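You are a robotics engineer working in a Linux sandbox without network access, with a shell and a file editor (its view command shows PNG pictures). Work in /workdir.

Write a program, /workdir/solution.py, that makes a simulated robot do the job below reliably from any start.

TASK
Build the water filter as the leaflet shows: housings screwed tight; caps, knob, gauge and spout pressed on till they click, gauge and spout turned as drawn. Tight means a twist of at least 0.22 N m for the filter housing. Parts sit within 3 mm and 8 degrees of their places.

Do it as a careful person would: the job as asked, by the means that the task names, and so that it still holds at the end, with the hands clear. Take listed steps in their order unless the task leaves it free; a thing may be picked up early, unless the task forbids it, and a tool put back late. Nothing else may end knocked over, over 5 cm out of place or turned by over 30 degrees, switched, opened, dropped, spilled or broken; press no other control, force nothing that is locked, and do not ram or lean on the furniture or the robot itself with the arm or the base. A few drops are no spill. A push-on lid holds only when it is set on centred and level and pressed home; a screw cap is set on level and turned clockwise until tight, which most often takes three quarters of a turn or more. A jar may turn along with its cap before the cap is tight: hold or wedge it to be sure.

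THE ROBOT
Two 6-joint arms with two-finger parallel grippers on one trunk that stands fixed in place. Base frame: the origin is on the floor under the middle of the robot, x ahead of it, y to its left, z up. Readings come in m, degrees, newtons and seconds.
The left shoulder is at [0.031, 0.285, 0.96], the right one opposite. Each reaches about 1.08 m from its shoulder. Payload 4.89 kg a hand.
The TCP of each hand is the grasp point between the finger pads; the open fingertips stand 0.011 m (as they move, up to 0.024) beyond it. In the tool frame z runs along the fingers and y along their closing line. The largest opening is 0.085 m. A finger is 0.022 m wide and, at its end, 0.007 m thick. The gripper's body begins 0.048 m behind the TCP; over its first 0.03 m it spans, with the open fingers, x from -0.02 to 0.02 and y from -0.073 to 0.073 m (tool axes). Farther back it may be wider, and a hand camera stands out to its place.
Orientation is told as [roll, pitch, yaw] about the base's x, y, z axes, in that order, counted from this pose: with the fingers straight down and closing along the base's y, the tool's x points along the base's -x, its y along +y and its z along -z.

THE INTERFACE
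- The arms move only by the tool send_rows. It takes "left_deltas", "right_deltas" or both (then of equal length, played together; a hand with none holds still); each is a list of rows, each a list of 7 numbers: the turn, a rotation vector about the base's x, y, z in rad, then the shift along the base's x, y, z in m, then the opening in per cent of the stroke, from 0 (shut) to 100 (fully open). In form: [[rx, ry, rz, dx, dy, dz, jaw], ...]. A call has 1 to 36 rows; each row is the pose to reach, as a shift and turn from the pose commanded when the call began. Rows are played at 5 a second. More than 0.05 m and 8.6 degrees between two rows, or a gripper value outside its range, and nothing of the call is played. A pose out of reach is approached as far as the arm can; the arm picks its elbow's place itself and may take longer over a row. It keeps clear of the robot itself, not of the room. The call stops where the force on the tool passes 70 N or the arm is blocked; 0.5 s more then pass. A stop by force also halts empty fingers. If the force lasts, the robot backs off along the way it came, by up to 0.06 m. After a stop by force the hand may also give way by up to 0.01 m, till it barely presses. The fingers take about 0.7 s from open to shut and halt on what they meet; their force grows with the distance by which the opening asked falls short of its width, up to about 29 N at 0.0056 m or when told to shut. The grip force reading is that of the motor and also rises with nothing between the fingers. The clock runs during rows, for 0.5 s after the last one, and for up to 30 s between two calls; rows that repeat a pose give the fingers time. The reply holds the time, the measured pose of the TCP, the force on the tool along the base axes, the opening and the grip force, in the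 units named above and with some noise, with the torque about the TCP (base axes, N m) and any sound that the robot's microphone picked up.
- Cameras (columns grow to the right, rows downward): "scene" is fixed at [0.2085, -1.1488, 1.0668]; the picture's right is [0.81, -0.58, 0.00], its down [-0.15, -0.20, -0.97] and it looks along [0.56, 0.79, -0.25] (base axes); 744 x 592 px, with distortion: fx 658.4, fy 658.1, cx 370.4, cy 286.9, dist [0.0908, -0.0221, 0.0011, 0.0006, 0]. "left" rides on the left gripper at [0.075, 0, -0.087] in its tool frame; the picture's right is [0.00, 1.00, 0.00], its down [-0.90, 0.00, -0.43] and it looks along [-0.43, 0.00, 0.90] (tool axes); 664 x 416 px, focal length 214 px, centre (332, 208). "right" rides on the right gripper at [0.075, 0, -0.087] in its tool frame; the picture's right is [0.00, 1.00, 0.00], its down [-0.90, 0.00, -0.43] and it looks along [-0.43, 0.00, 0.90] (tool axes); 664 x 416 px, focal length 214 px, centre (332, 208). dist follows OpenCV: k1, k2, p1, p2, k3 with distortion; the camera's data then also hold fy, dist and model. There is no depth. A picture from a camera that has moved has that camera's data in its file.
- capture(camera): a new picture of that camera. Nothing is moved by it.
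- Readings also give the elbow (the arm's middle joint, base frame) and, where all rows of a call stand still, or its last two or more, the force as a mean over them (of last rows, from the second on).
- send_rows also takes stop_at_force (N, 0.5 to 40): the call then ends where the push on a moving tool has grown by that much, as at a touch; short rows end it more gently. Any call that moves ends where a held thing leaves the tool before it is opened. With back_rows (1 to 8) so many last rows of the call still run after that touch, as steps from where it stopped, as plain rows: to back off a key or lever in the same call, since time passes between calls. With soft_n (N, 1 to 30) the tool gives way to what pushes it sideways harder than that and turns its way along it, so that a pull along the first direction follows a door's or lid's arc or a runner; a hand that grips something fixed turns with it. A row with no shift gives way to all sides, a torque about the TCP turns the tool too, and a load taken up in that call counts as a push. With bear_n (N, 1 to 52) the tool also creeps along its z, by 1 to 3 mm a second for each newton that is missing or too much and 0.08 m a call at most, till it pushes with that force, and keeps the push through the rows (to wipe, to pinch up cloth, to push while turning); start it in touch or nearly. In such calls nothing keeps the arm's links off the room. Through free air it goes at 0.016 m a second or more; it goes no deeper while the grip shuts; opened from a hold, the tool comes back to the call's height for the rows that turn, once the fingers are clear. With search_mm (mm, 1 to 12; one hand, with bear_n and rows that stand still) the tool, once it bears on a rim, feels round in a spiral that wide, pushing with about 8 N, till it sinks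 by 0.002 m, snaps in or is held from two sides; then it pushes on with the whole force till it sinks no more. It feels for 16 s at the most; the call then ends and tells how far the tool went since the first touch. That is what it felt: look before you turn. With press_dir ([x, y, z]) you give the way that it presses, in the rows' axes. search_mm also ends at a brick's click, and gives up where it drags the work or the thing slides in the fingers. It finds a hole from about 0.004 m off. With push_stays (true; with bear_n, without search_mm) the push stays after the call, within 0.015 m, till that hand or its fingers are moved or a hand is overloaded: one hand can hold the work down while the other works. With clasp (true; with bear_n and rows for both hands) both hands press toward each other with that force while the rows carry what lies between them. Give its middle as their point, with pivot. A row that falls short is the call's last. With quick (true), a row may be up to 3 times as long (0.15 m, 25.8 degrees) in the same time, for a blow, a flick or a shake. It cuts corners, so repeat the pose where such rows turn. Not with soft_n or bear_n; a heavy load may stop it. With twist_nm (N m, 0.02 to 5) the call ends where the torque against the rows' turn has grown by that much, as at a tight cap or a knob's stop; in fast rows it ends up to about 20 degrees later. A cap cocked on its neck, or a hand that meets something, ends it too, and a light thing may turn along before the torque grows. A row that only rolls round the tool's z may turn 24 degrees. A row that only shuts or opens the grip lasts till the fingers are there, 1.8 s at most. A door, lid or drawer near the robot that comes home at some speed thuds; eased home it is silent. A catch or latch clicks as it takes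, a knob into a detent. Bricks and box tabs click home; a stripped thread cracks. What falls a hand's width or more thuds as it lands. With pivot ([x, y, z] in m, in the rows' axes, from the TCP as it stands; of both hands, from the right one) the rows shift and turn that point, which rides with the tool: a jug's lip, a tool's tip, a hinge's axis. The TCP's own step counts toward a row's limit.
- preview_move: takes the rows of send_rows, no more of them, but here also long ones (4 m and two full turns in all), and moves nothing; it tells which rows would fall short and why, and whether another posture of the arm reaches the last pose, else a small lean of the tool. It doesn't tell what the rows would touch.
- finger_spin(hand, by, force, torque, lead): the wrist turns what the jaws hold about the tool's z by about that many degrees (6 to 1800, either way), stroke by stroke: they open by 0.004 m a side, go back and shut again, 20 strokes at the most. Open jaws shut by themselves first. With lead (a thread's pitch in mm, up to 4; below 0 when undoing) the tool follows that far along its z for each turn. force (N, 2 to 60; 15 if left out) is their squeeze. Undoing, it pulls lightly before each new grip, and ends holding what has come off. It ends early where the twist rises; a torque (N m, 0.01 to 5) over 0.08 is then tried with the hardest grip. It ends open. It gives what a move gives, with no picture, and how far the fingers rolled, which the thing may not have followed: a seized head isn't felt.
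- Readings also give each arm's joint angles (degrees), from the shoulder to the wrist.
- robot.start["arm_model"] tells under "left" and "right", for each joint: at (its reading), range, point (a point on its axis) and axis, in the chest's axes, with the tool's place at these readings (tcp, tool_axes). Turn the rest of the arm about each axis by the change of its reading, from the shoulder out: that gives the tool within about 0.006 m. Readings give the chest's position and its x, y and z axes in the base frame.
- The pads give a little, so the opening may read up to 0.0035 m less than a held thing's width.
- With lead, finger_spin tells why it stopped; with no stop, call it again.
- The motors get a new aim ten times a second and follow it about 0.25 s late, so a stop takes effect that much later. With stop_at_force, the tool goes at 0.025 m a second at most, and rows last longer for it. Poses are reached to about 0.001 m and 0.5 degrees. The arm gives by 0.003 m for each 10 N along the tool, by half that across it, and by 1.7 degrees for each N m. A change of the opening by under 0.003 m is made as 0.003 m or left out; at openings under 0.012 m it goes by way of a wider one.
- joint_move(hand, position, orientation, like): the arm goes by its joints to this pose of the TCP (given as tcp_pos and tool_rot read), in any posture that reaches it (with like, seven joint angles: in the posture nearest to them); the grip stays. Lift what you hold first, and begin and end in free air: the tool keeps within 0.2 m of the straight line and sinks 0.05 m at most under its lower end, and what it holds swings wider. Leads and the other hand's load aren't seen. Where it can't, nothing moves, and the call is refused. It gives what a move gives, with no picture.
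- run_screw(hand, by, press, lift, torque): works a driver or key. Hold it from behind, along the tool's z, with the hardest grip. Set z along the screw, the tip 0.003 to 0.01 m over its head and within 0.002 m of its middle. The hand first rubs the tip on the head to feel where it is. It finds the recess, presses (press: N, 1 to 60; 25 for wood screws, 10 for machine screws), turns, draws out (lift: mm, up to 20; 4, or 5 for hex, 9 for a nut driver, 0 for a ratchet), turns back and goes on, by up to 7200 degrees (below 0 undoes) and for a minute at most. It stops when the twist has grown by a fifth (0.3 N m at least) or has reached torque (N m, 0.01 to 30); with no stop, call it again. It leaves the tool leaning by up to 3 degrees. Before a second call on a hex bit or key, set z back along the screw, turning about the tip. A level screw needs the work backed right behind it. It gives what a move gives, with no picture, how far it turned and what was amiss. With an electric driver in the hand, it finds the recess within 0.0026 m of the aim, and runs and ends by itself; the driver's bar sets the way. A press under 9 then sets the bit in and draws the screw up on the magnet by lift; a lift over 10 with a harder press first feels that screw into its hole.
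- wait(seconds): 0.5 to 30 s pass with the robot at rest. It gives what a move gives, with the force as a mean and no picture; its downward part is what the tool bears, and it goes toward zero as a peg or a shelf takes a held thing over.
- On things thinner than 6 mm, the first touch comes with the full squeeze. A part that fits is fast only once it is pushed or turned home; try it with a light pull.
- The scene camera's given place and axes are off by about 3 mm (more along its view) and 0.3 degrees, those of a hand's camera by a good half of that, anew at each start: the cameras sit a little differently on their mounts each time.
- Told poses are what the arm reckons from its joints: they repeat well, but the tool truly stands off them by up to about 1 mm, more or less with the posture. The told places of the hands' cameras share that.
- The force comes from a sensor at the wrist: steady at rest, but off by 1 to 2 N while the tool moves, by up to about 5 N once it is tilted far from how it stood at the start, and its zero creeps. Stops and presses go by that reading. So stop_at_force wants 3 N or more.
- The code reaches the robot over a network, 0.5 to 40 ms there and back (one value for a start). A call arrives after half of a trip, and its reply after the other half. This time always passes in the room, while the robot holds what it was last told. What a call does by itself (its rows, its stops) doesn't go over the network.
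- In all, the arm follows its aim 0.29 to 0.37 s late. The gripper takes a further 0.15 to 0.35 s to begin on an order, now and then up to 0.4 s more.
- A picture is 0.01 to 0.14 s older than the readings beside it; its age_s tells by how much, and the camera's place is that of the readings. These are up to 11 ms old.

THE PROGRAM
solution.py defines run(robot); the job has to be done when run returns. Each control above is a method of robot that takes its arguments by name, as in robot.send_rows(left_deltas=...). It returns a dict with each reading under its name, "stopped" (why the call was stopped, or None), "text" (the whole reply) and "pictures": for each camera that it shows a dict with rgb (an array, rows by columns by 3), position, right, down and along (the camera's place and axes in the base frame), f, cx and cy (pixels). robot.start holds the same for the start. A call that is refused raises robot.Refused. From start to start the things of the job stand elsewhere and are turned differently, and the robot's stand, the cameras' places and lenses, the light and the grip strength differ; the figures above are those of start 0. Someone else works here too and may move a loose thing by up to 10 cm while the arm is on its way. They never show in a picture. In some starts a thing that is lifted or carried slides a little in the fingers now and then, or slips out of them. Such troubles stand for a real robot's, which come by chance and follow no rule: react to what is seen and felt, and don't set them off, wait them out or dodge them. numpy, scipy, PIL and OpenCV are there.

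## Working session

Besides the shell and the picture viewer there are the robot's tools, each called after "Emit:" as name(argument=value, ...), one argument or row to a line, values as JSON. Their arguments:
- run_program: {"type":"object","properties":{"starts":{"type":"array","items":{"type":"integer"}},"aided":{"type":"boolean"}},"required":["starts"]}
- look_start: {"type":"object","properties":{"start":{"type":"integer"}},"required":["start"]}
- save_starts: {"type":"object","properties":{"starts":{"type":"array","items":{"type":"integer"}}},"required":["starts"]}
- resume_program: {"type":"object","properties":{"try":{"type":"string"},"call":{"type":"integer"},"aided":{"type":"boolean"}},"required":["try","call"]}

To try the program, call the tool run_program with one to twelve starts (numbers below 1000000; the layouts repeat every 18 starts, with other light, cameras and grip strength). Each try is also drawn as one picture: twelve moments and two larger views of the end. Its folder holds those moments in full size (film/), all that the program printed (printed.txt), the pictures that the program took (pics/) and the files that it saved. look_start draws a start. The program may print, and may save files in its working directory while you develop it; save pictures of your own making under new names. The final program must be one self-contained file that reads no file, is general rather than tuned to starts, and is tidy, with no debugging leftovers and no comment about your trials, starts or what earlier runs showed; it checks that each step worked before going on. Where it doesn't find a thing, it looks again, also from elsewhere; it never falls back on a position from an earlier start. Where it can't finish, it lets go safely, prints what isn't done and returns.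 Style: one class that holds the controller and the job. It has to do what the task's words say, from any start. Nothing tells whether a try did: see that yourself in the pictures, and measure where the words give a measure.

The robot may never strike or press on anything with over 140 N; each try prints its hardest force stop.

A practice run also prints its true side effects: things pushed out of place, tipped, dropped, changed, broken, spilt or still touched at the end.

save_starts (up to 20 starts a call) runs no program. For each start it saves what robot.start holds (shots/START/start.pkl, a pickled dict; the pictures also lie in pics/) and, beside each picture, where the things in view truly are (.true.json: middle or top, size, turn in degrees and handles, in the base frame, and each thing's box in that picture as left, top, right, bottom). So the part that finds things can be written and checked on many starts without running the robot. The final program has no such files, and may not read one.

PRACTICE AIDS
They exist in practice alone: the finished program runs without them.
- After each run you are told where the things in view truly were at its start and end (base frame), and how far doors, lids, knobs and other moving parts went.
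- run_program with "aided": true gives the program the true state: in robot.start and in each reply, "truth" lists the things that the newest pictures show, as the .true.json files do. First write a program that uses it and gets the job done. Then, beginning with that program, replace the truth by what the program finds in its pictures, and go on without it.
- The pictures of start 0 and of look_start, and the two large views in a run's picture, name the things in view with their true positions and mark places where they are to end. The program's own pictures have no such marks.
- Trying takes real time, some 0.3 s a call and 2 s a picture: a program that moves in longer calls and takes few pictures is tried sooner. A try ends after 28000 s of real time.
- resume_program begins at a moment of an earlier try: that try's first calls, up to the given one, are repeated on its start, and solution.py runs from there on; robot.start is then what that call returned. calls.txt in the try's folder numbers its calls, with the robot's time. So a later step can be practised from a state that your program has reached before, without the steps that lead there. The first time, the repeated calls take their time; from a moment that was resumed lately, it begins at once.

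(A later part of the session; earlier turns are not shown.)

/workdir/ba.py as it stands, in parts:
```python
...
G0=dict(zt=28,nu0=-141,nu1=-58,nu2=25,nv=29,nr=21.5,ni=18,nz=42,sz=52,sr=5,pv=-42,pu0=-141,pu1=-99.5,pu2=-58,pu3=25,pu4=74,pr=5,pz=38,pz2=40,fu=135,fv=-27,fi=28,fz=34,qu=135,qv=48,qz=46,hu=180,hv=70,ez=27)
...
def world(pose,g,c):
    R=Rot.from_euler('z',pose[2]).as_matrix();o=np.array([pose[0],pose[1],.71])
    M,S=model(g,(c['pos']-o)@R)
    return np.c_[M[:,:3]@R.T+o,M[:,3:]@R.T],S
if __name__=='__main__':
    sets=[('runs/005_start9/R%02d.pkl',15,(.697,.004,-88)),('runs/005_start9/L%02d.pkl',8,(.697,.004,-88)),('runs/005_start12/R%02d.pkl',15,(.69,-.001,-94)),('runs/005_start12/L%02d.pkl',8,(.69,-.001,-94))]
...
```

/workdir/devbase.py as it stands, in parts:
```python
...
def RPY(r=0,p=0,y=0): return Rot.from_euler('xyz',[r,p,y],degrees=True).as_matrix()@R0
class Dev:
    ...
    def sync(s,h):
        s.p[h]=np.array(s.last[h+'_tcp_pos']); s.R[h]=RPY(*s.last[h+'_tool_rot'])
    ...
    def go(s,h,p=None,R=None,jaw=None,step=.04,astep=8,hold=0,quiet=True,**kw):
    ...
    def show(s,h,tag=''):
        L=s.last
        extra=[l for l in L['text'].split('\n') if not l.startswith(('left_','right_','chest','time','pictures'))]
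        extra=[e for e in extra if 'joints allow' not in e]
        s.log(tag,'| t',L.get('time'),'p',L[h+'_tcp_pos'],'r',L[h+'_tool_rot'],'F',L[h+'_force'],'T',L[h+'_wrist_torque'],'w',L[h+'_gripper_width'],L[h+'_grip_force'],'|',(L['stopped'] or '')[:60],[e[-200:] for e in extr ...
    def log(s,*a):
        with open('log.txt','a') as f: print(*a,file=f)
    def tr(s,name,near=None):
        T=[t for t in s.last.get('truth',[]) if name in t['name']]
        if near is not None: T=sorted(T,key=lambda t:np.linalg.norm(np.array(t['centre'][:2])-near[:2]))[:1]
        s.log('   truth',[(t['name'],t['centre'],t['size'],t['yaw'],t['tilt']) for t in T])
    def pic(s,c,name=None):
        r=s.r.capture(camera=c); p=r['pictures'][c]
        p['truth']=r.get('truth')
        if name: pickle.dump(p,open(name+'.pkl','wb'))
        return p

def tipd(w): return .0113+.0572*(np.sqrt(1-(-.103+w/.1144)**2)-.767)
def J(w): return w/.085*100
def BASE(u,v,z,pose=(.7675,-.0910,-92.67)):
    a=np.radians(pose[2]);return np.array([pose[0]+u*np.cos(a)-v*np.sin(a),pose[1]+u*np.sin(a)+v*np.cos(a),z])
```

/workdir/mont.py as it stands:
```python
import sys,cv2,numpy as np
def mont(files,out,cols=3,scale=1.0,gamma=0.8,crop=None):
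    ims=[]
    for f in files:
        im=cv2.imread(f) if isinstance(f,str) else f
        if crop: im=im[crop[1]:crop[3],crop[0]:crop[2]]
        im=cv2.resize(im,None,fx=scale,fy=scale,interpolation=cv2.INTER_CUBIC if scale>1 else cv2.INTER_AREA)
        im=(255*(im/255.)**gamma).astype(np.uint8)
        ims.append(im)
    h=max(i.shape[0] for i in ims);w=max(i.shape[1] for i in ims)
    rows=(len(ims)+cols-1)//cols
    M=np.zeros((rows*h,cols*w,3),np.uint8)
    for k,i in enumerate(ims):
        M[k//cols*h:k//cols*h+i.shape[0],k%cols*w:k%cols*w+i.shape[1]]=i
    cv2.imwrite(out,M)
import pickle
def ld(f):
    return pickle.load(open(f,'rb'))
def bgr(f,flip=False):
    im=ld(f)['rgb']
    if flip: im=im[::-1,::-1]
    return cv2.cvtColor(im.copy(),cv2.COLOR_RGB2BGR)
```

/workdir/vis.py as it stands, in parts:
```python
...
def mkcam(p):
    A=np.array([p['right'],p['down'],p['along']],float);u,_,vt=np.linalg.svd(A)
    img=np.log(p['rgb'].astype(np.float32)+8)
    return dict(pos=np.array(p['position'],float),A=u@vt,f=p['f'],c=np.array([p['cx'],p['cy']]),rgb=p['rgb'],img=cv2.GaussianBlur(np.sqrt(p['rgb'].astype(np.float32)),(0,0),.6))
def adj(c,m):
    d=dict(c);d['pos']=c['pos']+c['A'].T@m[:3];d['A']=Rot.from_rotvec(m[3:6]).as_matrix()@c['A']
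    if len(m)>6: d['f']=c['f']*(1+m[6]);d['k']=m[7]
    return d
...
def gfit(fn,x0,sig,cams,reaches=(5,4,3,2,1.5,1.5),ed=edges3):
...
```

View /workdir/v/a.png

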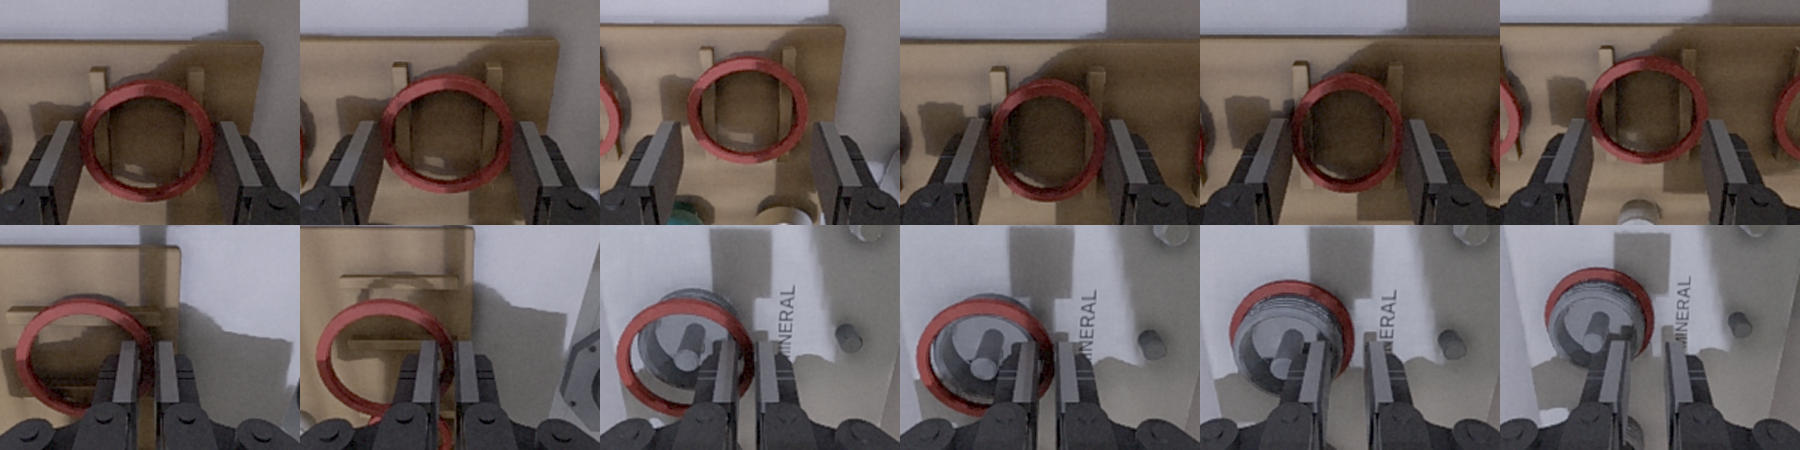

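```bash
cd /workdir; python3 - <<'E'
b=open('ba.py').read()
b=b[b.index('G0='):b.index("if __name__")]
b+='''
G0.update(zt=28.5,nu0=-140,nu1=-58,nu2=24,nv=28,nr=22.15,ni=18.4,nz=43.2,sz=52,sr=5,pv=-42,pu0=-140,pu1=-99,pu2=-58,pu3=24,pu4=74,pr=4.9,pz=38.4,pz2=38.4,fu=135,fv=-29,fi=27.6,fz=34,qu=135,qv=46,qz=45.2)
def calib(d,h,pose):
    cams=[]
    for y in(-110,-40,30):
        d.go(h,BASE(-.08,-.01,.86),RPY(0,0,y+(0 if h=='left' else 50)),hold=1);cams.append(mkcam(d.pic(h)))
    d.go(h,BASE(-.06,0,.82),RPY(0,-20,-25 if h=='left' else 20),hold=1);cams.append(mkcam(d.pic(h)))
    def fn(x,c):
        c=adj(c,np.r_[x[3:6]/1000,np.radians(x[6:9])]);return (c,*world([x[0]/1000,x[1]/1000,np.radians(x[2])],G0,c))
    x,e=gfit(fn,[*pose,0,0,0,0,0,0],[3,3,3,3,3,4,.3,.3,.3],cams,(6,5,4,3,2,1.5,1.5),edges);d.log('calib',x.round(2),e)
    return (x[0]/1000,x[1]/1000,x[2]),np.r_[x[3:6]/1000,np.radians(x[6:9])]
'''
open('devcal.py','w').write(open('vis.py').read()+b)
E
cat > e1.py <<'E'
def run(robot):
    d=Dev(robot);h='right'
    d.go('left',[.5,.4,1.0],RPY())
    a=np.radians(5);Y=np.array([-np.sin(a),np.cos(a)]);X=np.array([np.cos(a),np.sin(a)])
    d.go(h,[.55,-.35,.9]);h='left'
    pose,m=calib(d,h,(767.5,-91,-92.7))
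    d.go(h,[.6,.3,.95],RPY());h='right'
    for i,u in enumerate((-.140,-.058,.024)):
        S=np.array([.674,-.4354])+(1-i)*.0863*Y;G=S-.0245*X
        d.go(h,[*G,.79],RPY(0,0,95),jaw=J(.016));d.go(h,[*G,.728+tipd(.005)],hold=1)
        d.go(h,jaw=0,hold=3);d.go(h,d.p[h]+[0,0,.04])
        P=BASE(u,.028-.0245,.80);d.go(h,P,RPY(0,0,87.3))
        P[2]=.7545+tipd(.005);d.go(h,P,hold=1);d.go(h,jaw=J(.014),hold=3);P[2]=.80;d.go(h,P)
    d.pic(h,'seals');d.tr('seal');d.go(h,[.55,-.35,.9],RPY());h='left'
    def pick(xy,ztip,w,yaw,tilt,zup,wo):
        R=RPY(0,-tilt,yaw);P=np.array([*xy,ztip])-R[:,2]*tipd(w)
        d.go(h,P+[0,0,zup],R,jaw=J(wo));d.go(h,P,hold=1);d.go(h,jaw=0,hold=4,quiet=False);d.go(h,P+[0,0,zup]);return R
    def at(u,v,ztip,w,R): return BASE(u,v,ztip,pose)-R[:,2]*tipd(w)
    for i,(u,xy,rxy,hxy) in enumerate(((-.14,(.695,.246),(.627,.245),(.775,.247)),(-.058,(.697,.160),(.629,.159),(.774,.333)))):
        d.log('=== cart')
        pick(xy,.772,.033,0,10,.085,.05);R=RPY(0,-10,-25)
        d.go(h,at(u,.028,.86,.033,R),R);d.go(h,at(u,.028,.053+.768,.033,R),hold=1,quiet=False);d.pic(h,'c_over%d'%i);d.tr('cartridge',d.p[h]);d.log(BASE(u,.028,0,pose))
        d.go(h,at(u,.028,.053+.734,.033,R),step=.004,stop_at_force=5,quiet=False);d.pic(h,'c_on%d'%i);d.tr('cartridge',d.p[h])
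        d.go(h,jaw=J(.05),hold=3);d.go(h,at(u,.028,.86,.033,R));d.pic(h,'c_after%d'%i);d.tr('cartridge',d.p[h])
        d.log('=== ring')
        d.go(h,[*rxy,.88]);pick(rxy,.7225,.036,0,10,.14,.055)
        d.go(h,at(u,.028,.86,.036,R),R);d.go(h,at(u,.028,.0035+.832,.036,R),hold=1,quiet=False);d.pic(h,'r_over%d'%i);d.tr('centring',d.p[h])
        d.go(h,at(u,.028,.0035+.812,.036,R),step=.004,stop_at_force=5,quiet=False);d.pic(h,'r_on%d'%i);d.tr('centring',d.p[h])
        d.go(h,jaw=J(.05),hold=3);d.go(h,at(u,.028,.86,.036,R));d.pic(h,'r_after%d'%i);d.tr('centring',d.p[h])
    d.log('=== housing');u=-.14
    d.go(h,[.775,.247,.9]);pick((.775,.247),.785,.054,0,0,.125,.07);R=RPY(0,0,-25)
    d.go(h,at(u,.028,.91,.054,R),R);d.go(h,at(u,.028,.066+.836,.054,R),hold=1,quiet=False);d.pic(h,'h_over');d.tr('housing',d.p[h])
    d.go(h,at(u,.028,.066+.738,.054,R),step=.004,stop_at_force=5,quiet=False);d.pic(h,'h_on');d.tr('housing',d.p[h])
E
cat devbase.py devcal.py e1.py > solution.py
```

```text
(no output)
```

Emit:
run_program(
  starts=[0],
  aided=true,
)

```text
start 0: the program ran to its end; ended at 148 s after 97 calls; force stops 0; side effects: wf housing1 is still touched; picture: runs/009_start0/film.png
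truly, at the start (base frame, m): water filter base middle [0.767, -0.091, 0.736], turned -93.0 degrees; seal ring middle [0.681, -0.522, 0.728], turned 5.0 degrees; sediment cartridge middle [0.695, 0.246, 0.764], turned -179.0 degrees; centring ring middle [0.626, 0.331, 0.724], turned -179.0 degrees; seal ring middle [0.674, -0.436, 0.728], turned 5.0 degrees; carbon cartridge middle [0.697, 0.16, 0.764], turned -179.0 degrees; centring ring middle [0.627, 0.245, 0.724], turned -179.0 degrees; seal ring middle [0.667, -0.35, 0.728], turned 5.0 degrees; mineral cartridge middle [0.694, 0.332, 0.764], turned -179.0 degrees; centring ring middle [0.629, 0.159, 0.724], turned -179.0 degrees; drip tray middle [0.818, -0.434, 0.73], turned 5.0 degrees; drip grid middle [0.732, -0.636, 0.727], turned -147.0 degrees; filter housing middle [0.774, 0.333, 0.771], turned -179.0 degrees; drain cap middle [0.746, -0.435, 0.727], turned 5.0 degrees; filter housing middle [0.775, 0.247, 0.771], turned -179.0 degrees; drain cap middle [0.647, -0.594, 0.719], turned -175.0 degrees
truly, at the end (base frame, m): water filter base middle [0.767, -0.091, 0.736], turned -93.0 degrees; seal ring middle [0.794, -0.117, 0.74], turned -3.0 degrees; sediment cartridge middle [0.802, 0.047, 0.783], turned 156.0 degrees; centring ring middle [0.626, 0.331, 0.724], turned -179.0 degrees; seal ring middle [0.799, -0.034, 0.74], turned -3.0 degrees; carbon cartridge middle [0.798, -0.034, 0.783], turned 156.0 degrees; centring ring middle [0.803, 0.048, 0.821], turned 156.0 degrees; seal ring middle [0.802, 0.048, 0.74], turned -1.0 degrees; mineral cartridge middle [0.694, 0.332, 0.764], turned -179.0 degrees; centring ring middle [0.798, -0.034, 0.821], turned 156.0 degrees; drip tray middle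 [0.818, -0.434, 0.73], turned 5.0 degrees; drip grid middle [0.732, -0.636, 0.727], turned -147.0 degrees; filter housing middle [0.774, 0.333, 0.771], turned -179.0 degrees; drain cap middle [0.746, -0.435, 0.727], turned 5.0 degrees; filter housing middle [0.802, 0.047, 0.804], turned 156.0 degrees; drain cap middle [0.647, -0.594, 0.719], turned -175.0 degrees
```

```bash
cd /workdir; D=$(ls -d runs/* | tail -1); cat $D/log.txt | cut -c1-250; tail -1 $D/calls.txt; python3 -c "
from mont import *
mont([bgr('$D/%s.pkl'%n) for n in ('c_over0','c_on0','c_after0','r_over0','r_on0','r_after0','h_over','h_on')],'v/a.png',4,1.8,.6,crop=(212,110,452,350))
"
```

```text
calib [ 7.6787e+02 -8.9850e+01 -9.2620e+01  1.8700e+00 -1.0500e+00 -3.4900e+00
 -2.0000e-02 -3.2000e-01  3.5000e-01] 0.21927388340050968
   truth [('seal ring', [0.794, -0.118, 0.74], [0.055, 0.055, 0.005], -3.0, 0), ('seal ring', [0.798, -0.035, 0.74], [0.055, 0.055, 0.005], -3.0, 0), ('seal ring', [0.802, 0.047, 0.74], [0.055, 0.055, 0.005], -1.0, 0)]
=== cart
go [0.6909 0.246  0.7953] {} | t 70.1 p [0.6907, 0.2464, 0.7954] r [-0.1, -10.0, 0.0] F [-0.7, -0.5, 1.5] T [0.07, -0.09, 0.0] w 0.0329 28.4 |  []
go [0.7985 0.0505 0.8443] {} | t 74.6 p [0.7981, 0.0505, 0.8439] r [-0.1, -10.2, -25.0] F [-0.5, 0.1, 0.5] T [-0.01, -0.06, -0.01] w 0.0329 29.0 |  []
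   truth [('sediment cartridge', [0.802, 0.047, 0.813], [0.033, 0.033, 0.09], 156.0, 0)]
[0.80225021 0.04871815 0.        ]
go [0.7985 0.0505 0.8103] {'stop_at_force': 5} | t 77.3 p [0.7982, 0.0503, 0.8142] r [-0.1, -10.2, -25.0] F [-0.6, -0.5, 1.1] T [0.04, -0.11, 0.02] w 0.0329 28.9 | stopped in row 9 (left hand): the force on the tool changed  []
   truth [('sediment cartridge', [0.802, 0.047, 0.783], [0.033, 0.033, 0.09], 156.0, 0)]
   truth [('sediment cartridge', [0.802, 0.047, 0.783], [0.033, 0.033, 0.09], 156.0, 0)]
=== ring
go [0.6229 0.245  0.7455] {} | t 88.1 p [0.623, 0.2452, 0.7456] r [0.0, -9.8, 0.0] F [-0.7, 0.2, 0.6] T [-0.03, -0.08, -0.02] w 0.0359 28.6 |  []
go [0.7986 0.0504 0.8585] {} | t 93.0 p [0.7983, 0.051, 0.8584] r [0.0, -9.8, -25.0] F [-1.1, -0.6, 0.2] T [0.08, -0.16, 0.02] w 0.0359 28.9 |  []
   truth [('centring ring', [0.802, 0.048, 0.837], [0.036, 0.036, 0.01], 156.0, 0)]
go [0.7986 0.0504 0.8385] {'stop_at_force': 5} | t 94.8 p [0.7989, 0.0505, 0.8429] r [0.0, -9.9, -25.0] F [-1.1, 0.0, 1.3] T [0.0, -0.17, 0.0] w 0.0359 28.3 | stopped in row 5 (left hand): the force on the tool changed  []
   truth [('centring ring', [0.803, 0.047, 0.821], [0.036, 0.036, 0.01], 156.0, 0)]
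   truth [('centring ring', [0.803, 0.047, 0.821], [0.036, 0.036, 0.01], 156.0, 0)]
=== cart
go [0.6929 0.16   0.7953] {} | t 103.0 p [0.6928, 0.1605, 0.7951] r [0.2, -9.8, 0.1] F [-0.4, 0.0, -0.2] T [-0.01, -0.06, -0.03] w 0.0329 28.8 |  []
go [ 0.7948 -0.0315  0.8443] {} | t 107.4 p [0.7946, -0.0316, 0.844] r [0.1, -10.0, -25.0] F [-0.5, 0.4, 0.1] T [-0.06, -0.06, -0.01] w 0.0329 28.7 |  []
   truth [('carbon cartridge', [0.798, -0.035, 0.813], [0.033, 0.033, 0.09], 156.0, 0)]
[ 0.79849898 -0.033196    0.        ]
go [ 0.7948 -0.0315  0.8103] {'stop_at_force': 5} | t 110.1 p [0.7949, -0.0315, 0.8141] r [0.2, -10.0, -25.0] F [0.3, -0.6, 1.1] T [0.07, -0.01, 0.0] w 0.0329 28.6 | stopped in row 9 (left hand): the force on the tool changed  []
   truth [('carbon cartridge', [0.798, -0.035, 0.783], [0.033, 0.033, 0.09], 156.0, 0)]
   truth [('carbon cartridge', [0.798, -0.035, 0.783], [0.033, 0.033, 0.09], 156.0, 0)]
=== ring
go [0.6249 0.159  0.7455] {} | t 120.9 p [0.6251, 0.1594, 0.7456] r [-0.3, -9.8, 0.1] F [-0.5, -0.2, 0.9] T [0.02, -0.09, -0.01] w 0.0359 28.9 |  []
go [ 0.7948 -0.0315  0.8585] {} | t 125.6 p [0.7945, -0.0314, 0.8585] r [-0.1, -10.0, -24.9] F [-0.3, -0.4, 0.5] T [0.04, -0.05, 0.0] w 0.0359 29.3 |  []
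   truth [('centring ring', [0.798, -0.034, 0.837], [0.036, 0.036, 0.01], 156.0, 0)]
go [ 0.7948 -0.0315  0.8385] {'stop_at_force': 5} | t 127.5 p [0.7945, -0.0314, 0.8426] r [-0.1, -10.0, -24.9] F [-0.5, 0.0, 1.2] T [-0.02, -0.06, -0.01] w 0.0359 28.9 | stopped in row 5 (left hand): the force on the tool changed  []
   truth [('centring ring', [0.798, -0.034, 0.821], [0.036, 0.036, 0.01], 156.0, 0)]
   truth [('centring ring', [0.798, -0.034, 0.821], [0.036, 0.036, 0.01], 156.0, 0)]
=== housing
go [0.775  0.247  0.8056] {} | t 138.1 p [0.7752, 0.2472, 0.8054] r [-0.1, 0.3, -0.3] F [-0.3, 0.4, 0.7] T [-0.05, -0.05, 0.01] w 0.054 28.8 |  []
go [0.8023 0.0487 0.9226] {} | t 142.6 p [0.8019, 0.0492, 0.9226] r [-0.1, 0.0, -25.2] F [0.1, 0.3, 0.2] T [-0.04, 0.01, 0.0] w 0.054 29.1 |  []
   truth [('filter housing', [0.802, 0.048, 0.888], [0.054, 0.054, 0.104], 156.0, 0)]
go [0.8023 0.0487 0.8246] {'stop_at_force': 5} | t 147.9 p [0.8019, 0.049, 0.8386] r [-0.1, 0.1, -25.2] F [-0.6, -0.1, 1.4] T [-0.03, -0.05, 0.0] w 0.054 28.1 | stopped in row 24 (left hand): the force on the tool changed []
   truth [('filter housing', [0.802, 0.047, 0.804], [0.054, 0.054, 0.104], 156.0, 0)]
97 148.0 s capture
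```

View /workdir/v/a.png

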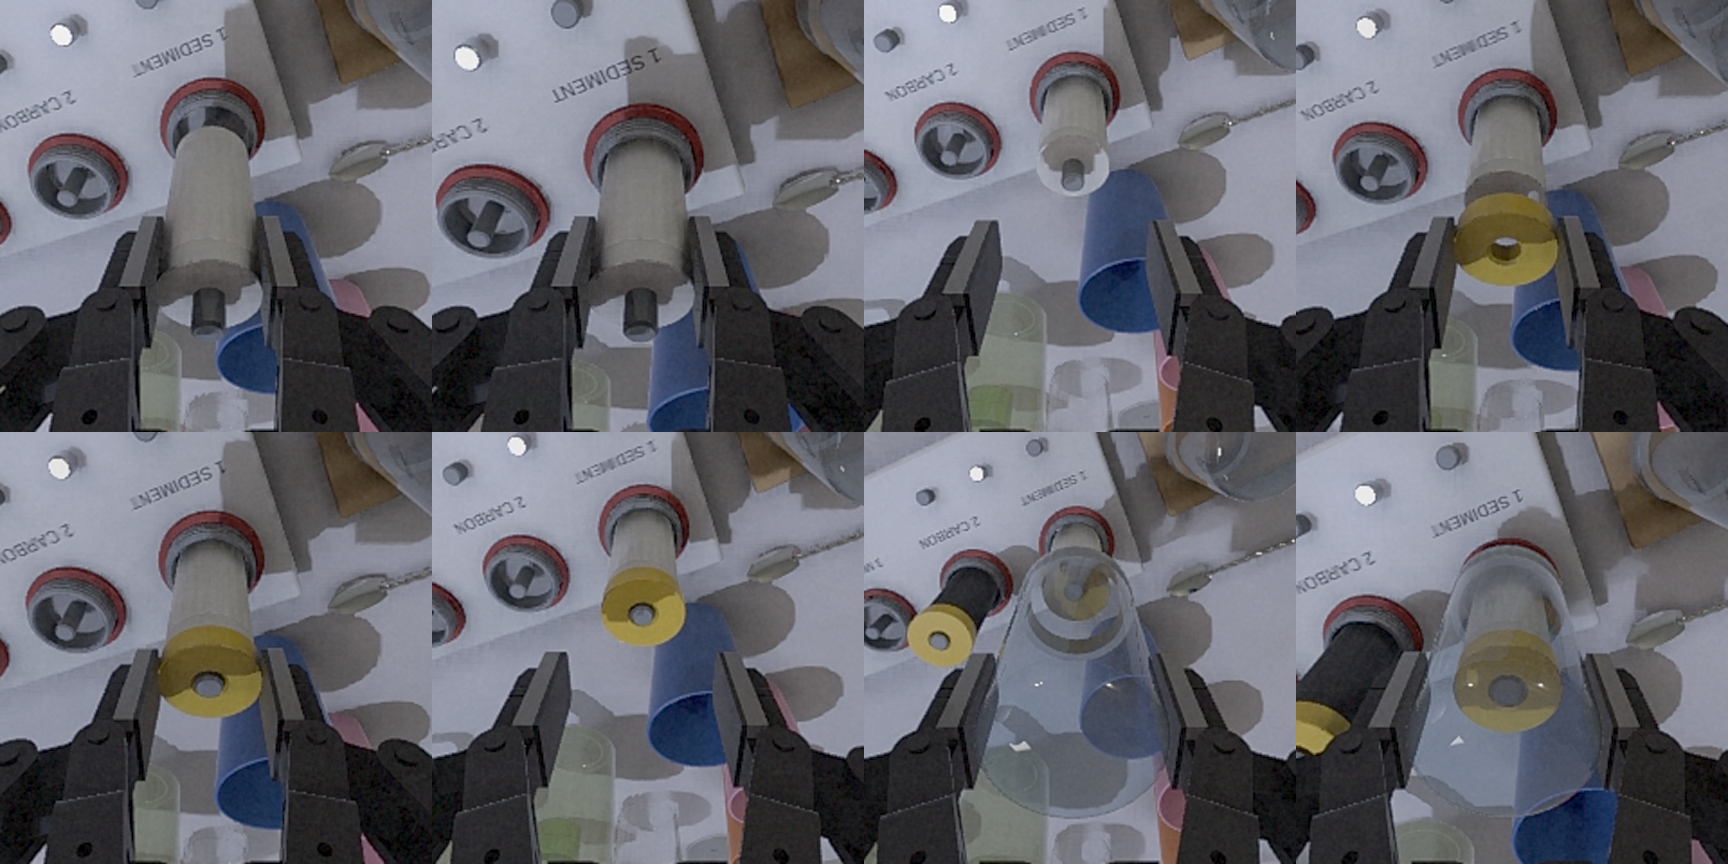

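```bash
cd /workdir; cat > e1.py <<'E'
def run(robot):
    d=Dev(robot);h='left';d.jaw[h]=0
    robot.wait(seconds=1)
    yaw=-25
    def stroke(a,b,**kw):
        for y in np.arange(a-30,b-1,-30):
            d.go(h,R=RPY(0,0,y),astep=8,quiet=False,**kw)
            d.last=robot.capture(camera='scene') if y==b else d.last
            d.tr('housing',d.p[h]);d.tr('base')
            if d.last['stopped']: return True
    stroke(-25,-145,bear_n=5,twist_nm=.3)
    for k in range(4):
        d.go(h,jaw=J(.064),hold=3);d.go(h,R=RPY(0,0,5),astep=22);d.go(h,jaw=0,hold=3,quiet=False)
        if stroke(5,-145,bear_n=5,twist_nm=.3): break
    d.last=robot.wait(seconds=1);d.show(h)
    d.pic(h,'end')
E
cat devbase.py devcal.py e1.py > solution.py
```

```text
(no output)
```

Emit:
resume_program(
  try="009_start0",
  call=97,
  aided=true,
)

```text
start 0: the program ran to its end; ended at 214 s after 44 calls; force stops 0; side effects: wf housing1 is still touched; picture: runs/010_start0/film.png
truly, at the start (base frame, m): water filter base middle [0.767, -0.091, 0.736], turned -93.0 degrees; seal ring middle [0.681, -0.522, 0.728], turned 5.0 degrees; sediment cartridge middle [0.695, 0.246, 0.764], turned -179.0 degrees; centring ring middle [0.626, 0.331, 0.724], turned -179.0 degrees; seal ring middle [0.674, -0.436, 0.728], turned 5.0 degrees; carbon cartridge middle [0.697, 0.16, 0.764], turned -179.0 degrees; centring ring middle [0.627, 0.245, 0.724], turned -179.0 degrees; seal ring middle [0.667, -0.35, 0.728], turned 5.0 degrees; mineral cartridge middle [0.694, 0.332, 0.764], turned -179.0 degrees; centring ring middle [0.629, 0.159, 0.724], turned -179.0 degrees; drip tray middle [0.818, -0.434, 0.73], turned 5.0 degrees; drip grid middle [0.732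, -0.636, 0.727], turned -147.0 degrees; filter housing middle [0.774, 0.333, 0.771], turned -179.0 degrees; drain cap middle [0.746, -0.435, 0.727], turned 5.0 degrees; filter housing middle [0.775, 0.247, 0.771], turned -179.0 degrees; drain cap middle [0.647, -0.594, 0.719], turned -175.0 degrees
truly, at the end (base frame, m): water filter base middle [0.767, -0.091, 0.736], turned -93.0 degrees; seal ring middle [0.794, -0.117, 0.74], turned -3.0 degrees; sediment cartridge middle [0.802, 0.048, 0.783], turned 156.0 degrees; centring ring middle [0.626, 0.331, 0.724], turned -179.0 degrees; seal ring middle [0.799, -0.034, 0.74], turned -3.0 degrees; carbon cartridge middle [0.798, -0.034, 0.783], turned 156.0 degrees; centring ring middle [0.803, 0.048, 0.821], turned 156.0 degrees; seal ring middle [0.802, 0.048, 0.74], turned -1.0 degrees; mineral cartridge middle [0.694, 0.332, 0.764], turned -179.0 degrees; centring ring middle [0.798, -0.034, 0.821], turned 156.0 degrees; drip tray middle [0.818, -0.434, 0.73], turned 5.0 degrees; drip grid middle [0.732, -0.636, 0.727], turned -147.0 degrees; filter housing middle [0.774, 0.333, 0.771], turned -179.0 degrees; drain cap middle [0.746, -0.435, 0.727], turned 5.0 degrees; filter housing middle [0.802, 0.048, 0.798], turned 157.0 degrees; drain cap middle [0.647, -0.594, 0.719], turned -175.0 degrees
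```

```bash
cd /workdir; D=$(ls -d runs/* | tail -1); cat $D/log.txt | grep -v "water filter" | cut -c1-420; grep "water filter" $D/log.txt | uniq; tail -1 $D/calls.txt
```

```text
go [0.8021 0.0489 0.8385] {'bear_n': 5, 'twist_nm': 0.3} | t 151.0 p [0.8022, 0.049, 0.8382] r [-0.2, 0.1, -55.0] F [-0.1, 0.4, 4.2] T [-0.18, 0.14, 0.03] w 0.054 28.8 |  []
   truth [('filter housing', [0.802, 0.047, 0.804], [0.054, 0.054, 0.104], 126.0, 0)]
go [0.8022 0.049  0.8382] {'bear_n': 5, 'twist_nm': 0.3} | t 152.5 p [0.8024, 0.0491, 0.838] r [-0.2, 0.0, -84.9] F [1.4, -0.8, 4.6] T [0.02, 0.37, 0.05] w 0.054 28.9 |  []
   truth [('filter housing', [0.802, 0.047, 0.803], [0.054, 0.054, 0.104], 96.0, 0)]
go [0.8024 0.0491 0.838 ] {'bear_n': 5, 'twist_nm': 0.3} | t 154.0 p [0.8022, 0.0489, 0.8378] r [-0.3, -0.1, -115.0] F [2.4, -0.5, 3.2] T [0.14, 0.35, 0.02] w 0.054 28.3 |  []
   truth [('filter housing', [0.802, 0.048, 0.803], [0.054, 0.054, 0.104], 66.0, 0)]
go [0.8022 0.0489 0.8378] {'bear_n': 5, 'twist_nm': 0.3} | t 155.6 p [0.8023, 0.0488, 0.8375] r [-0.2, 0.0, -145.0] F [2.2, -1.8, 4.1] T [0.39, 0.36, 0.03] w 0.054 28.7 |  []
   truth [('filter housing', [0.802, 0.048, 0.803], [0.054, 0.054, 0.104], 36.0, 0)]
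go [0.8023 0.0488 0.8375] {} | t 162.5 p [0.8027, 0.0488, 0.8363] r [1.0, -0.1, 5.1] F [-0.2, 0.0, 0.1] T [-0.07, -0.08, 0.01] w 0.054 28.5 |  []
go [0.8023 0.0488 0.8375] {'bear_n': 5, 'twist_nm': 0.3} | t 164.0 p [0.8023, 0.0485, 0.8359] r [1.0, -0.1, -24.8] F [2.0, -2.0, 3.5] T [0.06, 0.12, 0.03] w 0.054 28.7 |  []
   truth [('filter housing', [0.802, 0.048, 0.803], [0.054, 0.054, 0.104], 6.0, 0)]
go [0.8023 0.0485 0.8359] {'bear_n': 5, 'twist_nm': 0.3} | t 165.5 p [0.8023, 0.0484, 0.8357] r [0.6, 0.0, -55.2] F [-3.5, 0.4, 6.0] T [0.11, -0.36, 0.02] w 0.054 28.5 |  []
   truth [('filter housing', [0.802, 0.047, 0.802], [0.054, 0.054, 0.104], -24.0, 0)]
go [0.8023 0.0484 0.8357] {'bear_n': 5, 'twist_nm': 0.3} | t 167.0 p [0.8023, 0.0484, 0.8355] r [0.2, 0.2, -84.8] F [-4.7, 0.0, 4.1] T [-0.12, -0.56, 0.04] w 0.054 28.2 |  []
   truth [('filter housing', [0.802, 0.047, 0.802], [0.054, 0.054, 0.104], -54.0, 0)]
go [0.8023 0.0484 0.8355] {'bear_n': 5, 'twist_nm': 0.3} | t 168.8 p [0.8023, 0.0485, 0.835] r [-0.2, -0.2, -115.2] F [-4.0, -0.1, 5.3] T [-0.14, -0.26, 0.01] w 0.054 28.6 |  []
   truth [('filter housing', [0.802, 0.047, 0.802], [0.054, 0.054, 0.104], -84.0, 0)]
go [0.8023 0.0485 0.835 ] {'bear_n': 5, 'twist_nm': 0.3} | t 170.3 p [0.802, 0.0485, 0.8347] r [-0.2, -0.1, -145.1] F [-3.2, -0.5, 3.7] T [-0.29, -0.08, 0.04] w 0.054 28.4 |  []
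   truth [('filter housing', [0.802, 0.047, 0.802], [0.054, 0.054, 0.104], -114.0, 0)]
go [0.802  0.0485 0.8347] {} | t 176.7 p [0.8024, 0.0488, 0.8331] r [-0.3, 0.2, 5.1] F [0.1, -0.7, 2.8] T [0.1, 0.03, 0.02] w 0.054 28.9 |  []
go [0.802  0.0485 0.8347] {'bear_n': 5, 'twist_nm': 0.3} | t 178.2 p [0.8024, 0.0487, 0.8328] r [-0.4, 0.2, -25.0] F [-0.2, 0.3, 5.4] T [-0.04, -0.01, 0.05] w 0.054 28.4 |  []
   truth [('filter housing', [0.802, 0.048, 0.801], [0.054, 0.054, 0.104], -144.0, 0)]
go [0.8024 0.0487 0.8328] {'bear_n': 5, 'twist_nm': 0.3} | t 179.8 p [0.8023, 0.0487, 0.8326] r [-0.4, 0.0, -54.8] F [1.4, 0.1, 5.3] T [-0.13, 0.36, 0.04] w 0.054 28.6 |  []
   truth [('filter housing', [0.802, 0.047, 0.801], [0.054, 0.054, 0.104], -174.0, 0)]
go [0.8023 0.0487 0.8326] {'bear_n': 5, 'twist_nm': 0.3} | t 181.3 p [0.8024, 0.0487, 0.8324] r [-0.4, 0.0, -85.0] F [1.9, -0.8, 5.3] T [0.01, 0.4, 0.03] w 0.054 28.6 |  []
   truth [('filter housing', [0.802, 0.048, 0.801], [0.054, 0.054, 0.104], 156.0, 0)]
go [0.8024 0.0487 0.8324] {'bear_n': 5, 'twist_nm': 0.3} | t 182.8 p [0.8022, 0.0488, 0.8319] r [0.2, -0.2, -114.9] F [1.6, -0.4, 3.5] T [-0.03, 0.38, 0.03] w 0.054 28.0 |  []
   truth [('filter housing', [0.802, 0.048, 0.801], [0.054, 0.054, 0.104], 126.0, 0)]
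go [0.8022 0.0488 0.8319] {'bear_n': 5, 'twist_nm': 0.3} | t 184.3 p [0.8021, 0.0488, 0.8316] r [0.2, -0.1, -145.1] F [1.0, 0.0, 4.8] T [0.11, 0.25, 0.03] w 0.054 28.3 |  []
   truth [('filter housing', [0.802, 0.048, 0.8], [0.054, 0.054, 0.104], 96.0, 0)]
go [0.8021 0.0488 0.8316] {} | t 190.7 p [0.8023, 0.0485, 0.8298] r [0.5, 0.4, 5.0] F [0.3, 0.0, 0.6] T [-0.02, 0.02, -0.01] w 0.054 28.7 |  []
go [0.8021 0.0488 0.8316] {'bear_n': 5, 'twist_nm': 0.3} | t 192.2 p [0.8023, 0.0485, 0.8296] r [0.5, 0.4, -25.1] F [-1.1, 0.1, 4.4] T [0.0, 0.06, 0.05] w 0.054 28.1 |  []
   truth [('filter housing', [0.802, 0.048, 0.8], [0.054, 0.054, 0.104], 66.0, 0)]
go [0.8023 0.0485 0.8296] {'bear_n': 5, 'twist_nm': 0.3} | t 193.7 p [0.8022, 0.0486, 0.8293] r [0.3, 0.2, -55.0] F [-2.4, 0.0, 5.7] T [0.28, -0.14, 0.04] w 0.054 28.6 |  []
   truth [('filter housing', [0.802, 0.048, 0.8], [0.054, 0.054, 0.104], 36.0, 0)]
go [0.8022 0.0486 0.8293] {'bear_n': 5, 'twist_nm': 0.3} | t 195.2 p [0.8023, 0.0488, 0.8288] r [0.1, -0.2, -85.0] F [-2.9, 1.4, 4.7] T [-0.03, -0.33, 0.04] w 0.054 28.1 |  []
   truth [('filter housing', [0.802, 0.047, 0.8], [0.054, 0.054, 0.104], 6.0, 0)]
go [0.8023 0.0488 0.8288] {'bear_n': 5, 'twist_nm': 0.3} | t 196.9 p [0.8024, 0.0488, 0.8286] r [0.1, -0.2, -115.1] F [-2.9, 1.6, 4.8] T [-0.16, -0.22, 0.03] w 0.054 29.2 |  []
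   truth [('filter housing', [0.802, 0.047, 0.799], [0.054, 0.054, 0.104], -24.0, 0)]
go [0.8024 0.0488 0.8286] {'bear_n': 5, 'twist_nm': 0.3} | t 198.4 p [0.8023, 0.0487, 0.8283] r [0.0, 0.1, -144.7] F [-3.0, 1.8, 5.5] T [-0.33, -0.12, 0.04] w 0.054 28.7 |  []
   truth [('filter housing', [0.802, 0.047, 0.799], [0.054, 0.054, 0.104], -54.0, 0)]
go [0.8023 0.0487 0.8283] {} | t 204.8 p [0.8021, 0.0489, 0.8261] r [-0.5, -0.1, 4.7] F [0.0, 0.4, 0.4] T [-0.05, 0.0, 0.02] w 0.054 28.8 |  []
go [0.8023 0.0487 0.8283] {'bear_n': 5, 'twist_nm': 0.3} | t 206.3 p [0.8022, 0.0489, 0.8259] r [-0.5, -0.1, -25.0] F [-0.9, 0.3, 4.1] T [0.0, 0.0, 0.03] w 0.054 29.0 |  []
   truth [('filter housing', [0.802, 0.047, 0.799], [0.054, 0.054, 0.104], -83.0, 0)]
go [0.8022 0.0489 0.8259] {'bear_n': 5, 'twist_nm': 0.3} | t 207.8 p [0.8023, 0.0488, 0.8255] r [-0.6, -0.1, -55.0] F [-0.6, 0.9, 4.4] T [-0.24, 0.15, 0.04] w 0.054 28.5 |  []
   truth [('filter housing', [0.802, 0.047, 0.799], [0.054, 0.054, 0.104], -113.0, 0)]
go [0.8023 0.0488 0.8255] {'bear_n': 5, 'twist_nm': 0.3} | t 209.3 p [0.8023, 0.0487, 0.8253] r [-0.3, 0.1, -85.2] F [1.3, 0.3, 4.9] T [-0.19, 0.52, 0.04] w 0.054 28.8 |  []
   truth [('filter housing', [0.802, 0.047, 0.798], [0.054, 0.054, 0.104], -143.0, 0)]
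go [0.8023 0.0487 0.8253] {'bear_n': 5, 'twist_nm': 0.3} | t 210.9 p [0.8022, 0.0488, 0.8251] r [0.1, 0.0, -114.8] F [0.8, -0.1, 4.6] T [-0.01, 0.32, 0.03] w 0.054 27.8 |  []
   truth [('filter housing', [0.802, 0.048, 0.798], [0.054, 0.054, 0.104], -173.0, 0)]
go [0.8022 0.0488 0.8251] {'bear_n': 5, 'twist_nm': 0.3} | t 212.4 p [0.8023, 0.0488, 0.8249] r [0.1, 0.0, -145.2] F [0.0, -0.1, 6.6] T [0.2, 0.23, 0.04] w 0.054 28.3 |  []
   truth [('filter housing', [0.802, 0.048, 0.798], [0.054, 0.054, 0.104], 157.0, 0)]
 | t 213.9 p [0.8023, 0.0488, 0.8249] r [0.1, 0.0, -145.2] F [-0.3, -0.3, 6.6] T [0.23, 0.19, 0.05] w 0.054 28.4 |  []
   truth [('water filter base', [0.767, -0.091, 0.736], [0.36, 0.14, 0.052], -93.0, 0)]
141 214.0 s capture
```

```bash
cd /workdir; cat > e1.py <<'E'
def run(robot):
    d=Dev(robot);h='left';d.jaw[h]=0
    P=d.p[h].copy();P[2]+=.005
    def stroke(a,b,**kw):
        for y in np.arange(a-50,b-1,-50):
            d.last=robot.send_rows(left_deltas=[[0,0,-np.radians(5*k),0,0,0,0] for k in range(1,11)],**kw);d.show(h,str(y))
            if d.last['stopped']: return True
    for k in range(4):
        d.go(h,jaw=J(.064),hold=3);d.sync(h);d.go(h,P,R=RPY(0,0,5),astep=8);d.go(h,jaw=0,hold=3,quiet=False)
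        if stroke(5,-145,bear_n=4,twist_nm=.25): break
    d.last=robot.wait(seconds=1);d.show(h)
    d.last=robot.capture(camera='scene');d.tr('housing',d.p[h]);d.tr('base')
    for k in range(6):
        d.last=robot.send_rows(left_deltas=[[0,0,-np.radians(k/2),0,0,0,0] for k in range(1,5)]+[[0,0,-np.radians(2),0,0,0,0]]*2);d.show(h)
        if abs(d.last[h+'_wrist_torque'][2])>.55: break
    d.last=robot.capture(camera='scene');d.tr('housing',d.p[h]);d.tr('base')
E
cat devbase.py devcal.py e1.py > solution.py
```

```text
(no output)
```

Emit:
resume_program(
  try="010_start0",
  call=141,
  aided=true,
)

```text
start 0: the program ran to its end; ended at 269 s after 23 calls; force stops 0; side effects: wf housing1 is still touched; picture: runs/011_start0/film.png
truly, at the start (base frame, m): water filter base middle [0.767, -0.091, 0.736], turned -93.0 degrees; seal ring middle [0.681, -0.522, 0.728], turned 5.0 degrees; sediment cartridge middle [0.695, 0.246, 0.764], turned -179.0 degrees; centring ring middle [0.626, 0.331, 0.724], turned -179.0 degrees; seal ring middle [0.674, -0.436, 0.728], turned 5.0 degrees; carbon cartridge middle [0.697, 0.16, 0.764], turned -179.0 degrees; centring ring middle [0.627, 0.245, 0.724], turned -179.0 degrees; seal ring middle [0.667, -0.35, 0.728], turned 5.0 degrees; mineral cartridge middle [0.694, 0.332, 0.764], turned -179.0 degrees; centring ring middle [0.629, 0.159, 0.724], turned -179.0 degrees; drip tray middle [0.818, -0.434, 0.73], turned 5.0 degrees; drip grid middle [0.732, -0.636, 0.727], turned -147.0 degrees; filter housing middle [0.774, 0.333, 0.771], turned -179.0 degrees; drain cap middle [0.746, -0.435, 0.727], turned 5.0 degrees; filter housing middle [0.775, 0.247, 0.771], turned -179.0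 degrees; drain cap middle [0.647, -0.594, 0.719], turned -175.0 degrees
truly, at the end (base frame, m): water filter base middle [0.767, -0.091, 0.736], turned -93.0 degrees; seal ring middle [0.794, -0.117, 0.74], turned -3.0 degrees; sediment cartridge middle [0.802, 0.048, 0.783], turned 156.0 degrees; centring ring middle [0.626, 0.331, 0.724], turned -179.0 degrees; seal ring middle [0.799, -0.034, 0.74], turned -3.0 degrees; carbon cartridge middle [0.798, -0.034, 0.783], turned 156.0 degrees; centring ring middle [0.803, 0.048, 0.821], turned 156.0 degrees; seal ring middle [0.803, 0.048, 0.74], turned -2.0 degrees; mineral cartridge middle [0.694, 0.332, 0.764], turned -179.0 degrees; centring ring middle [0.798, -0.034, 0.821], turned 156.0 degrees; drip tray middle [0.818, -0.434, 0.73], turned 5.0 degrees; drip grid middle [0.732, -0.636, 0.727], turned -147.0 degrees; filter housing middle [0.774, 0.333, 0.771], turned -179.0 degrees; drain cap middle [0.746, -0.435, 0.727], turned 5.0 degrees; filter housing middle [0.802, 0.048, 0.795], turned 148.0 degrees; drain cap middle [0.647, -0.594, 0.719], turned -175.0 degrees
```

```bash
cd /workdir; D=$(ls -d runs/* | tail -1); cat $D/log.txt | cut -c1-420; tail -1 $D/calls.txt
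```

```text
go [0.8024 0.0488 0.8298] {} | t 222.8 p [0.8024, 0.0486, 0.8276] r [0.6, 0.1, 5.0] F [0.3, 0.0, -0.1] T [-0.02, 0.02, 0.01] w 0.054 28.8 |  []
-45 | t 225.5 p [0.8022, 0.0483, 0.8273] r [0.4, 0.1, -45.1] F [-0.8, 0.6, 3.0] T [-0.06, 0.04, 0.04] w 0.054 28.3 |  []
-95 | t 228.2 p [0.802, 0.0484, 0.8269] r [0.3, 0.0, -94.9] F [-2.6, -1.4, 3.5] T [0.07, 0.0, 0.04] w 0.054 28.6 |  []
-145 | t 230.9 p [0.8021, 0.049, 0.8265] r [0.3, 0.0, -144.9] F [0.5, -1.0, 3.4] T [0.12, 0.06, 0.04] w 0.054 28.7 |  []
go [0.8024 0.0488 0.8298] {} | t 239.8 p [0.8024, 0.0484, 0.8278] r [0.3, -0.1, 5.0] F [-0.3, 0.4, 0.0] T [-0.21, -0.12, 0.03] w 0.054 28.3 |  []
-45 | t 242.6 p [0.8023, 0.0483, 0.8273] r [0.3, -0.1, -44.8] F [-2.1, 0.7, 4.9] T [-0.47, 0.26, 0.0] w 0.054 28.8 |  []
-95 | t 245.3 p [0.8024, 0.0486, 0.8271] r [0.1, -0.1, -95.2] F [-0.8, -2.2, 3.9] T [-0.14, 0.32, 0.04] w 0.054 29.0 |  []
-145 | t 248.2 p [0.8023, 0.0487, 0.8267] r [0.1, 0.0, -145.1] F [-1.3, -2.3, 2.5] T [-0.01, -0.08, 0.01] w 0.054 28.8 |  []
go [0.8024 0.0488 0.8298] {} | t 257.5 p [0.8026, 0.0488, 0.8288] r [0.1, 0.1, 5.1] F [-0.4, 0.8, 3.8] T [-0.06, 0.06, 0.01] w 0.054 29.0 |  []
-45 | t 260.2 p [0.8027, 0.0484, 0.8283] r [0.0, 0.1, -44.9] F [-0.5, -1.6, 2.2] T [-0.25, 0.0, 0.04] w 0.054 28.6 |  []
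-95 | t 261.8 p [0.8026, 0.0484, 0.8281] r [0.0, 0.1, -61.2] F [-0.7, -0.3, 2.0] T [0.0, 0.12, -0.28] w 0.054 28.2 | stopped in row 6 (left hand): the torque grew by the amount  []
 | t 263.3 p [0.8026, 0.0484, 0.8281] r [0.0, 0.1, -60.6] F [-0.5, 0.6, 0.1] T [-0.04, -0.18, -0.15] w 0.054 28.2 |  []
   truth [('filter housing', [0.802, 0.048, 0.795], [0.054, 0.054, 0.104], 152.0, 0)]
   truth [('water filter base', [0.767, -0.091, 0.736], [0.36, 0.14, 0.052], -93.0, 0)]
 | t 265.3 p [0.8026, 0.0484, 0.8281] r [0.0, 0.1, -61.9] F [0.3, -0.2, 0.6] T [-0.02, 0.08, 0.35] w 0.054 29.3 |  []
 | t 267.2 p [0.8026, 0.0484, 0.8281] r [0.0, 0.1, -63.7] F [0.7, -0.1, 0.5] T [-0.11, 0.0, 0.52] w 0.054 28.8 |  []
 | t 269.1 p [0.8026, 0.0484, 0.8281] r [-0.1, 0.1, -65.4] F [1.0, 0.0, 0.4] T [-0.07, 0.09, 0.57] w 0.054 28.4 |  []
   truth [('filter housing', [0.802, 0.048, 0.795], [0.054, 0.054, 0.104], 148.0, 0)]
   truth [('water filter base', [0.767, -0.091, 0.736], [0.36, 0.14, 0.052], -93.0, 0)]
164 269.1 s capture
```

```bash
cd /workdir; cat > e1.py <<'E'
def run(robot):
    d=Dev(robot);h='right'
    d.go('left',[.5,.4,1.0],RPY())
    pose,m=calib(d,h,(767.5,-91,-92.7))
    def pick(xy,ztip,w,yaw,tilt,zup,wo):
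        R=RPY(0,-tilt,yaw);P=np.array([*xy,ztip])-R[:,2]*tipd(w)
        d.go(h,P+[0,0,zup],R,jaw=J(wo));d.go(h,P,hold=1);d.go(h,jaw=0,hold=4,quiet=False);d.go(h,P+[0,0,zup]);return R
    def at(u,v,ztip,w,R): return BASE(u,v,ztip,pose)-R[:,2]*tipd(w)
    def press(nm,u,v,g,w,R,hp=.010):
        d.go(h,at(u,v,.738+g+.04,w,R),R);d.go(h,at(u,v,.738+g+hp+.004,w,R),hold=1,quiet=False);d.pic(h,nm+'_over')
        d.go(h,at(u,v,.738+g-.004,w,R),step=.003,stop_at_force=4,quiet=False);d.log('foot',d.p[h][2]-tipd(w)-g)
        for k in range(7):
            d.last=robot.send_rows(right_deltas=[[0,0,0,0,0,-.0015,0]]*2);d.show(h)
            if d.last[h+'_force'][2]>30: break
        d.sync(h);d.log('foot',d.p[h][2]-tipd(w)-g)
        d.last=robot.send_rows(right_deltas=[[0,0,0,0,0,.009,0]]*2);d.show(h,'relief');d.sync(h)
        d.go(h,jaw=J(w+.012),hold=3);d.sync(h);d.go(h,at(u,v,.738+g+.05,w,R));d.pic(h,nm+'_after')
    d.log('== cap');pick((.7462,-.4343),.723,.022,5,0,.06,.04);press('cap',-.140,-.042,.004,.022,RPY(0,0,-2.7));d.tr('cap')
    d.log('== knob');pick((.7416,-.3814),.728,.029,5,0,.06,.042);press('knob',.074,-.042,.009,.029,RPY(0,0,-2.7))
    d.log('== gauge');pick((.7368,-.3235),.728,.034,5,0,.06,.046);press('gauge',-.099,-.042,.009,.034,RPY(0,0,-92.7))
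    d.log('== tray');d.go(h,[.75,-.4,.83],RPY(0,0,5));pick((.8187,-.4333),.729,.054,5,0,.05,.068);R=RPY(0,0,-2.7)
    d.go(h,[.73,-.43,.81]);d.go(h,at(.135,-.029,.79,.054,R),R);d.go(h,at(.135,-.029,.758,.054,R),hold=1);d.pic(h,'tray_over')
    d.go(h,at(.135,-.029,.744,.054,R),step=.003,stop_at_force=4,quiet=False);d.go(h,jaw=J(.066),hold=3);d.go(h,at(.135,-.029,.8,.054,R));d.pic(h,'tray_after');d.tr('tray')
    d.log('== grid');d.go(h,[.73,-.45,.83]);pick((.7327,-.6357),.730,.012,33,0,.06,.03)
    d.go(h,[.72,-.43,.82]);d.go(h,at(.135,-.029,.80,.012,R),R);d.go(h,at(.135,-.029,.784,.012,R),hold=1);d.pic(h,'grid_over');d.tr('grid')
    d.go(h,at(.135,-.029,.756,.012,R),step=.003,stop_at_force=4,quiet=False);d.go(h,jaw=J(.026),hold=3);d.go(h,at(.135,-.029,.82,.012,R));d.pic(h,'grid_after');d.tr('grid')
    d.log('== spout');d.go(h,[.72,-.33,.90],RPY(0,-30,5),jaw=100);d.pic(h,'sp_a');d.go(h,[.78,-.32,.93],RPY(0,0,95));d.pic(h,'sp_b')
    pick((.8095,-.3195),.805,.01,95,0,.07,.03);d.pic(h,'sp_up')
    press('spout',.135,.046,.086,.01,RPY(0,0,-2.7),.017)
    d.go(h,[.68,-.2,.9],RPY(0,-30,0),jaw=100);d.pic(h,'end')
E
cat devbase.py devcal.py e1.py > solution.py
```

```text
(no output)
```

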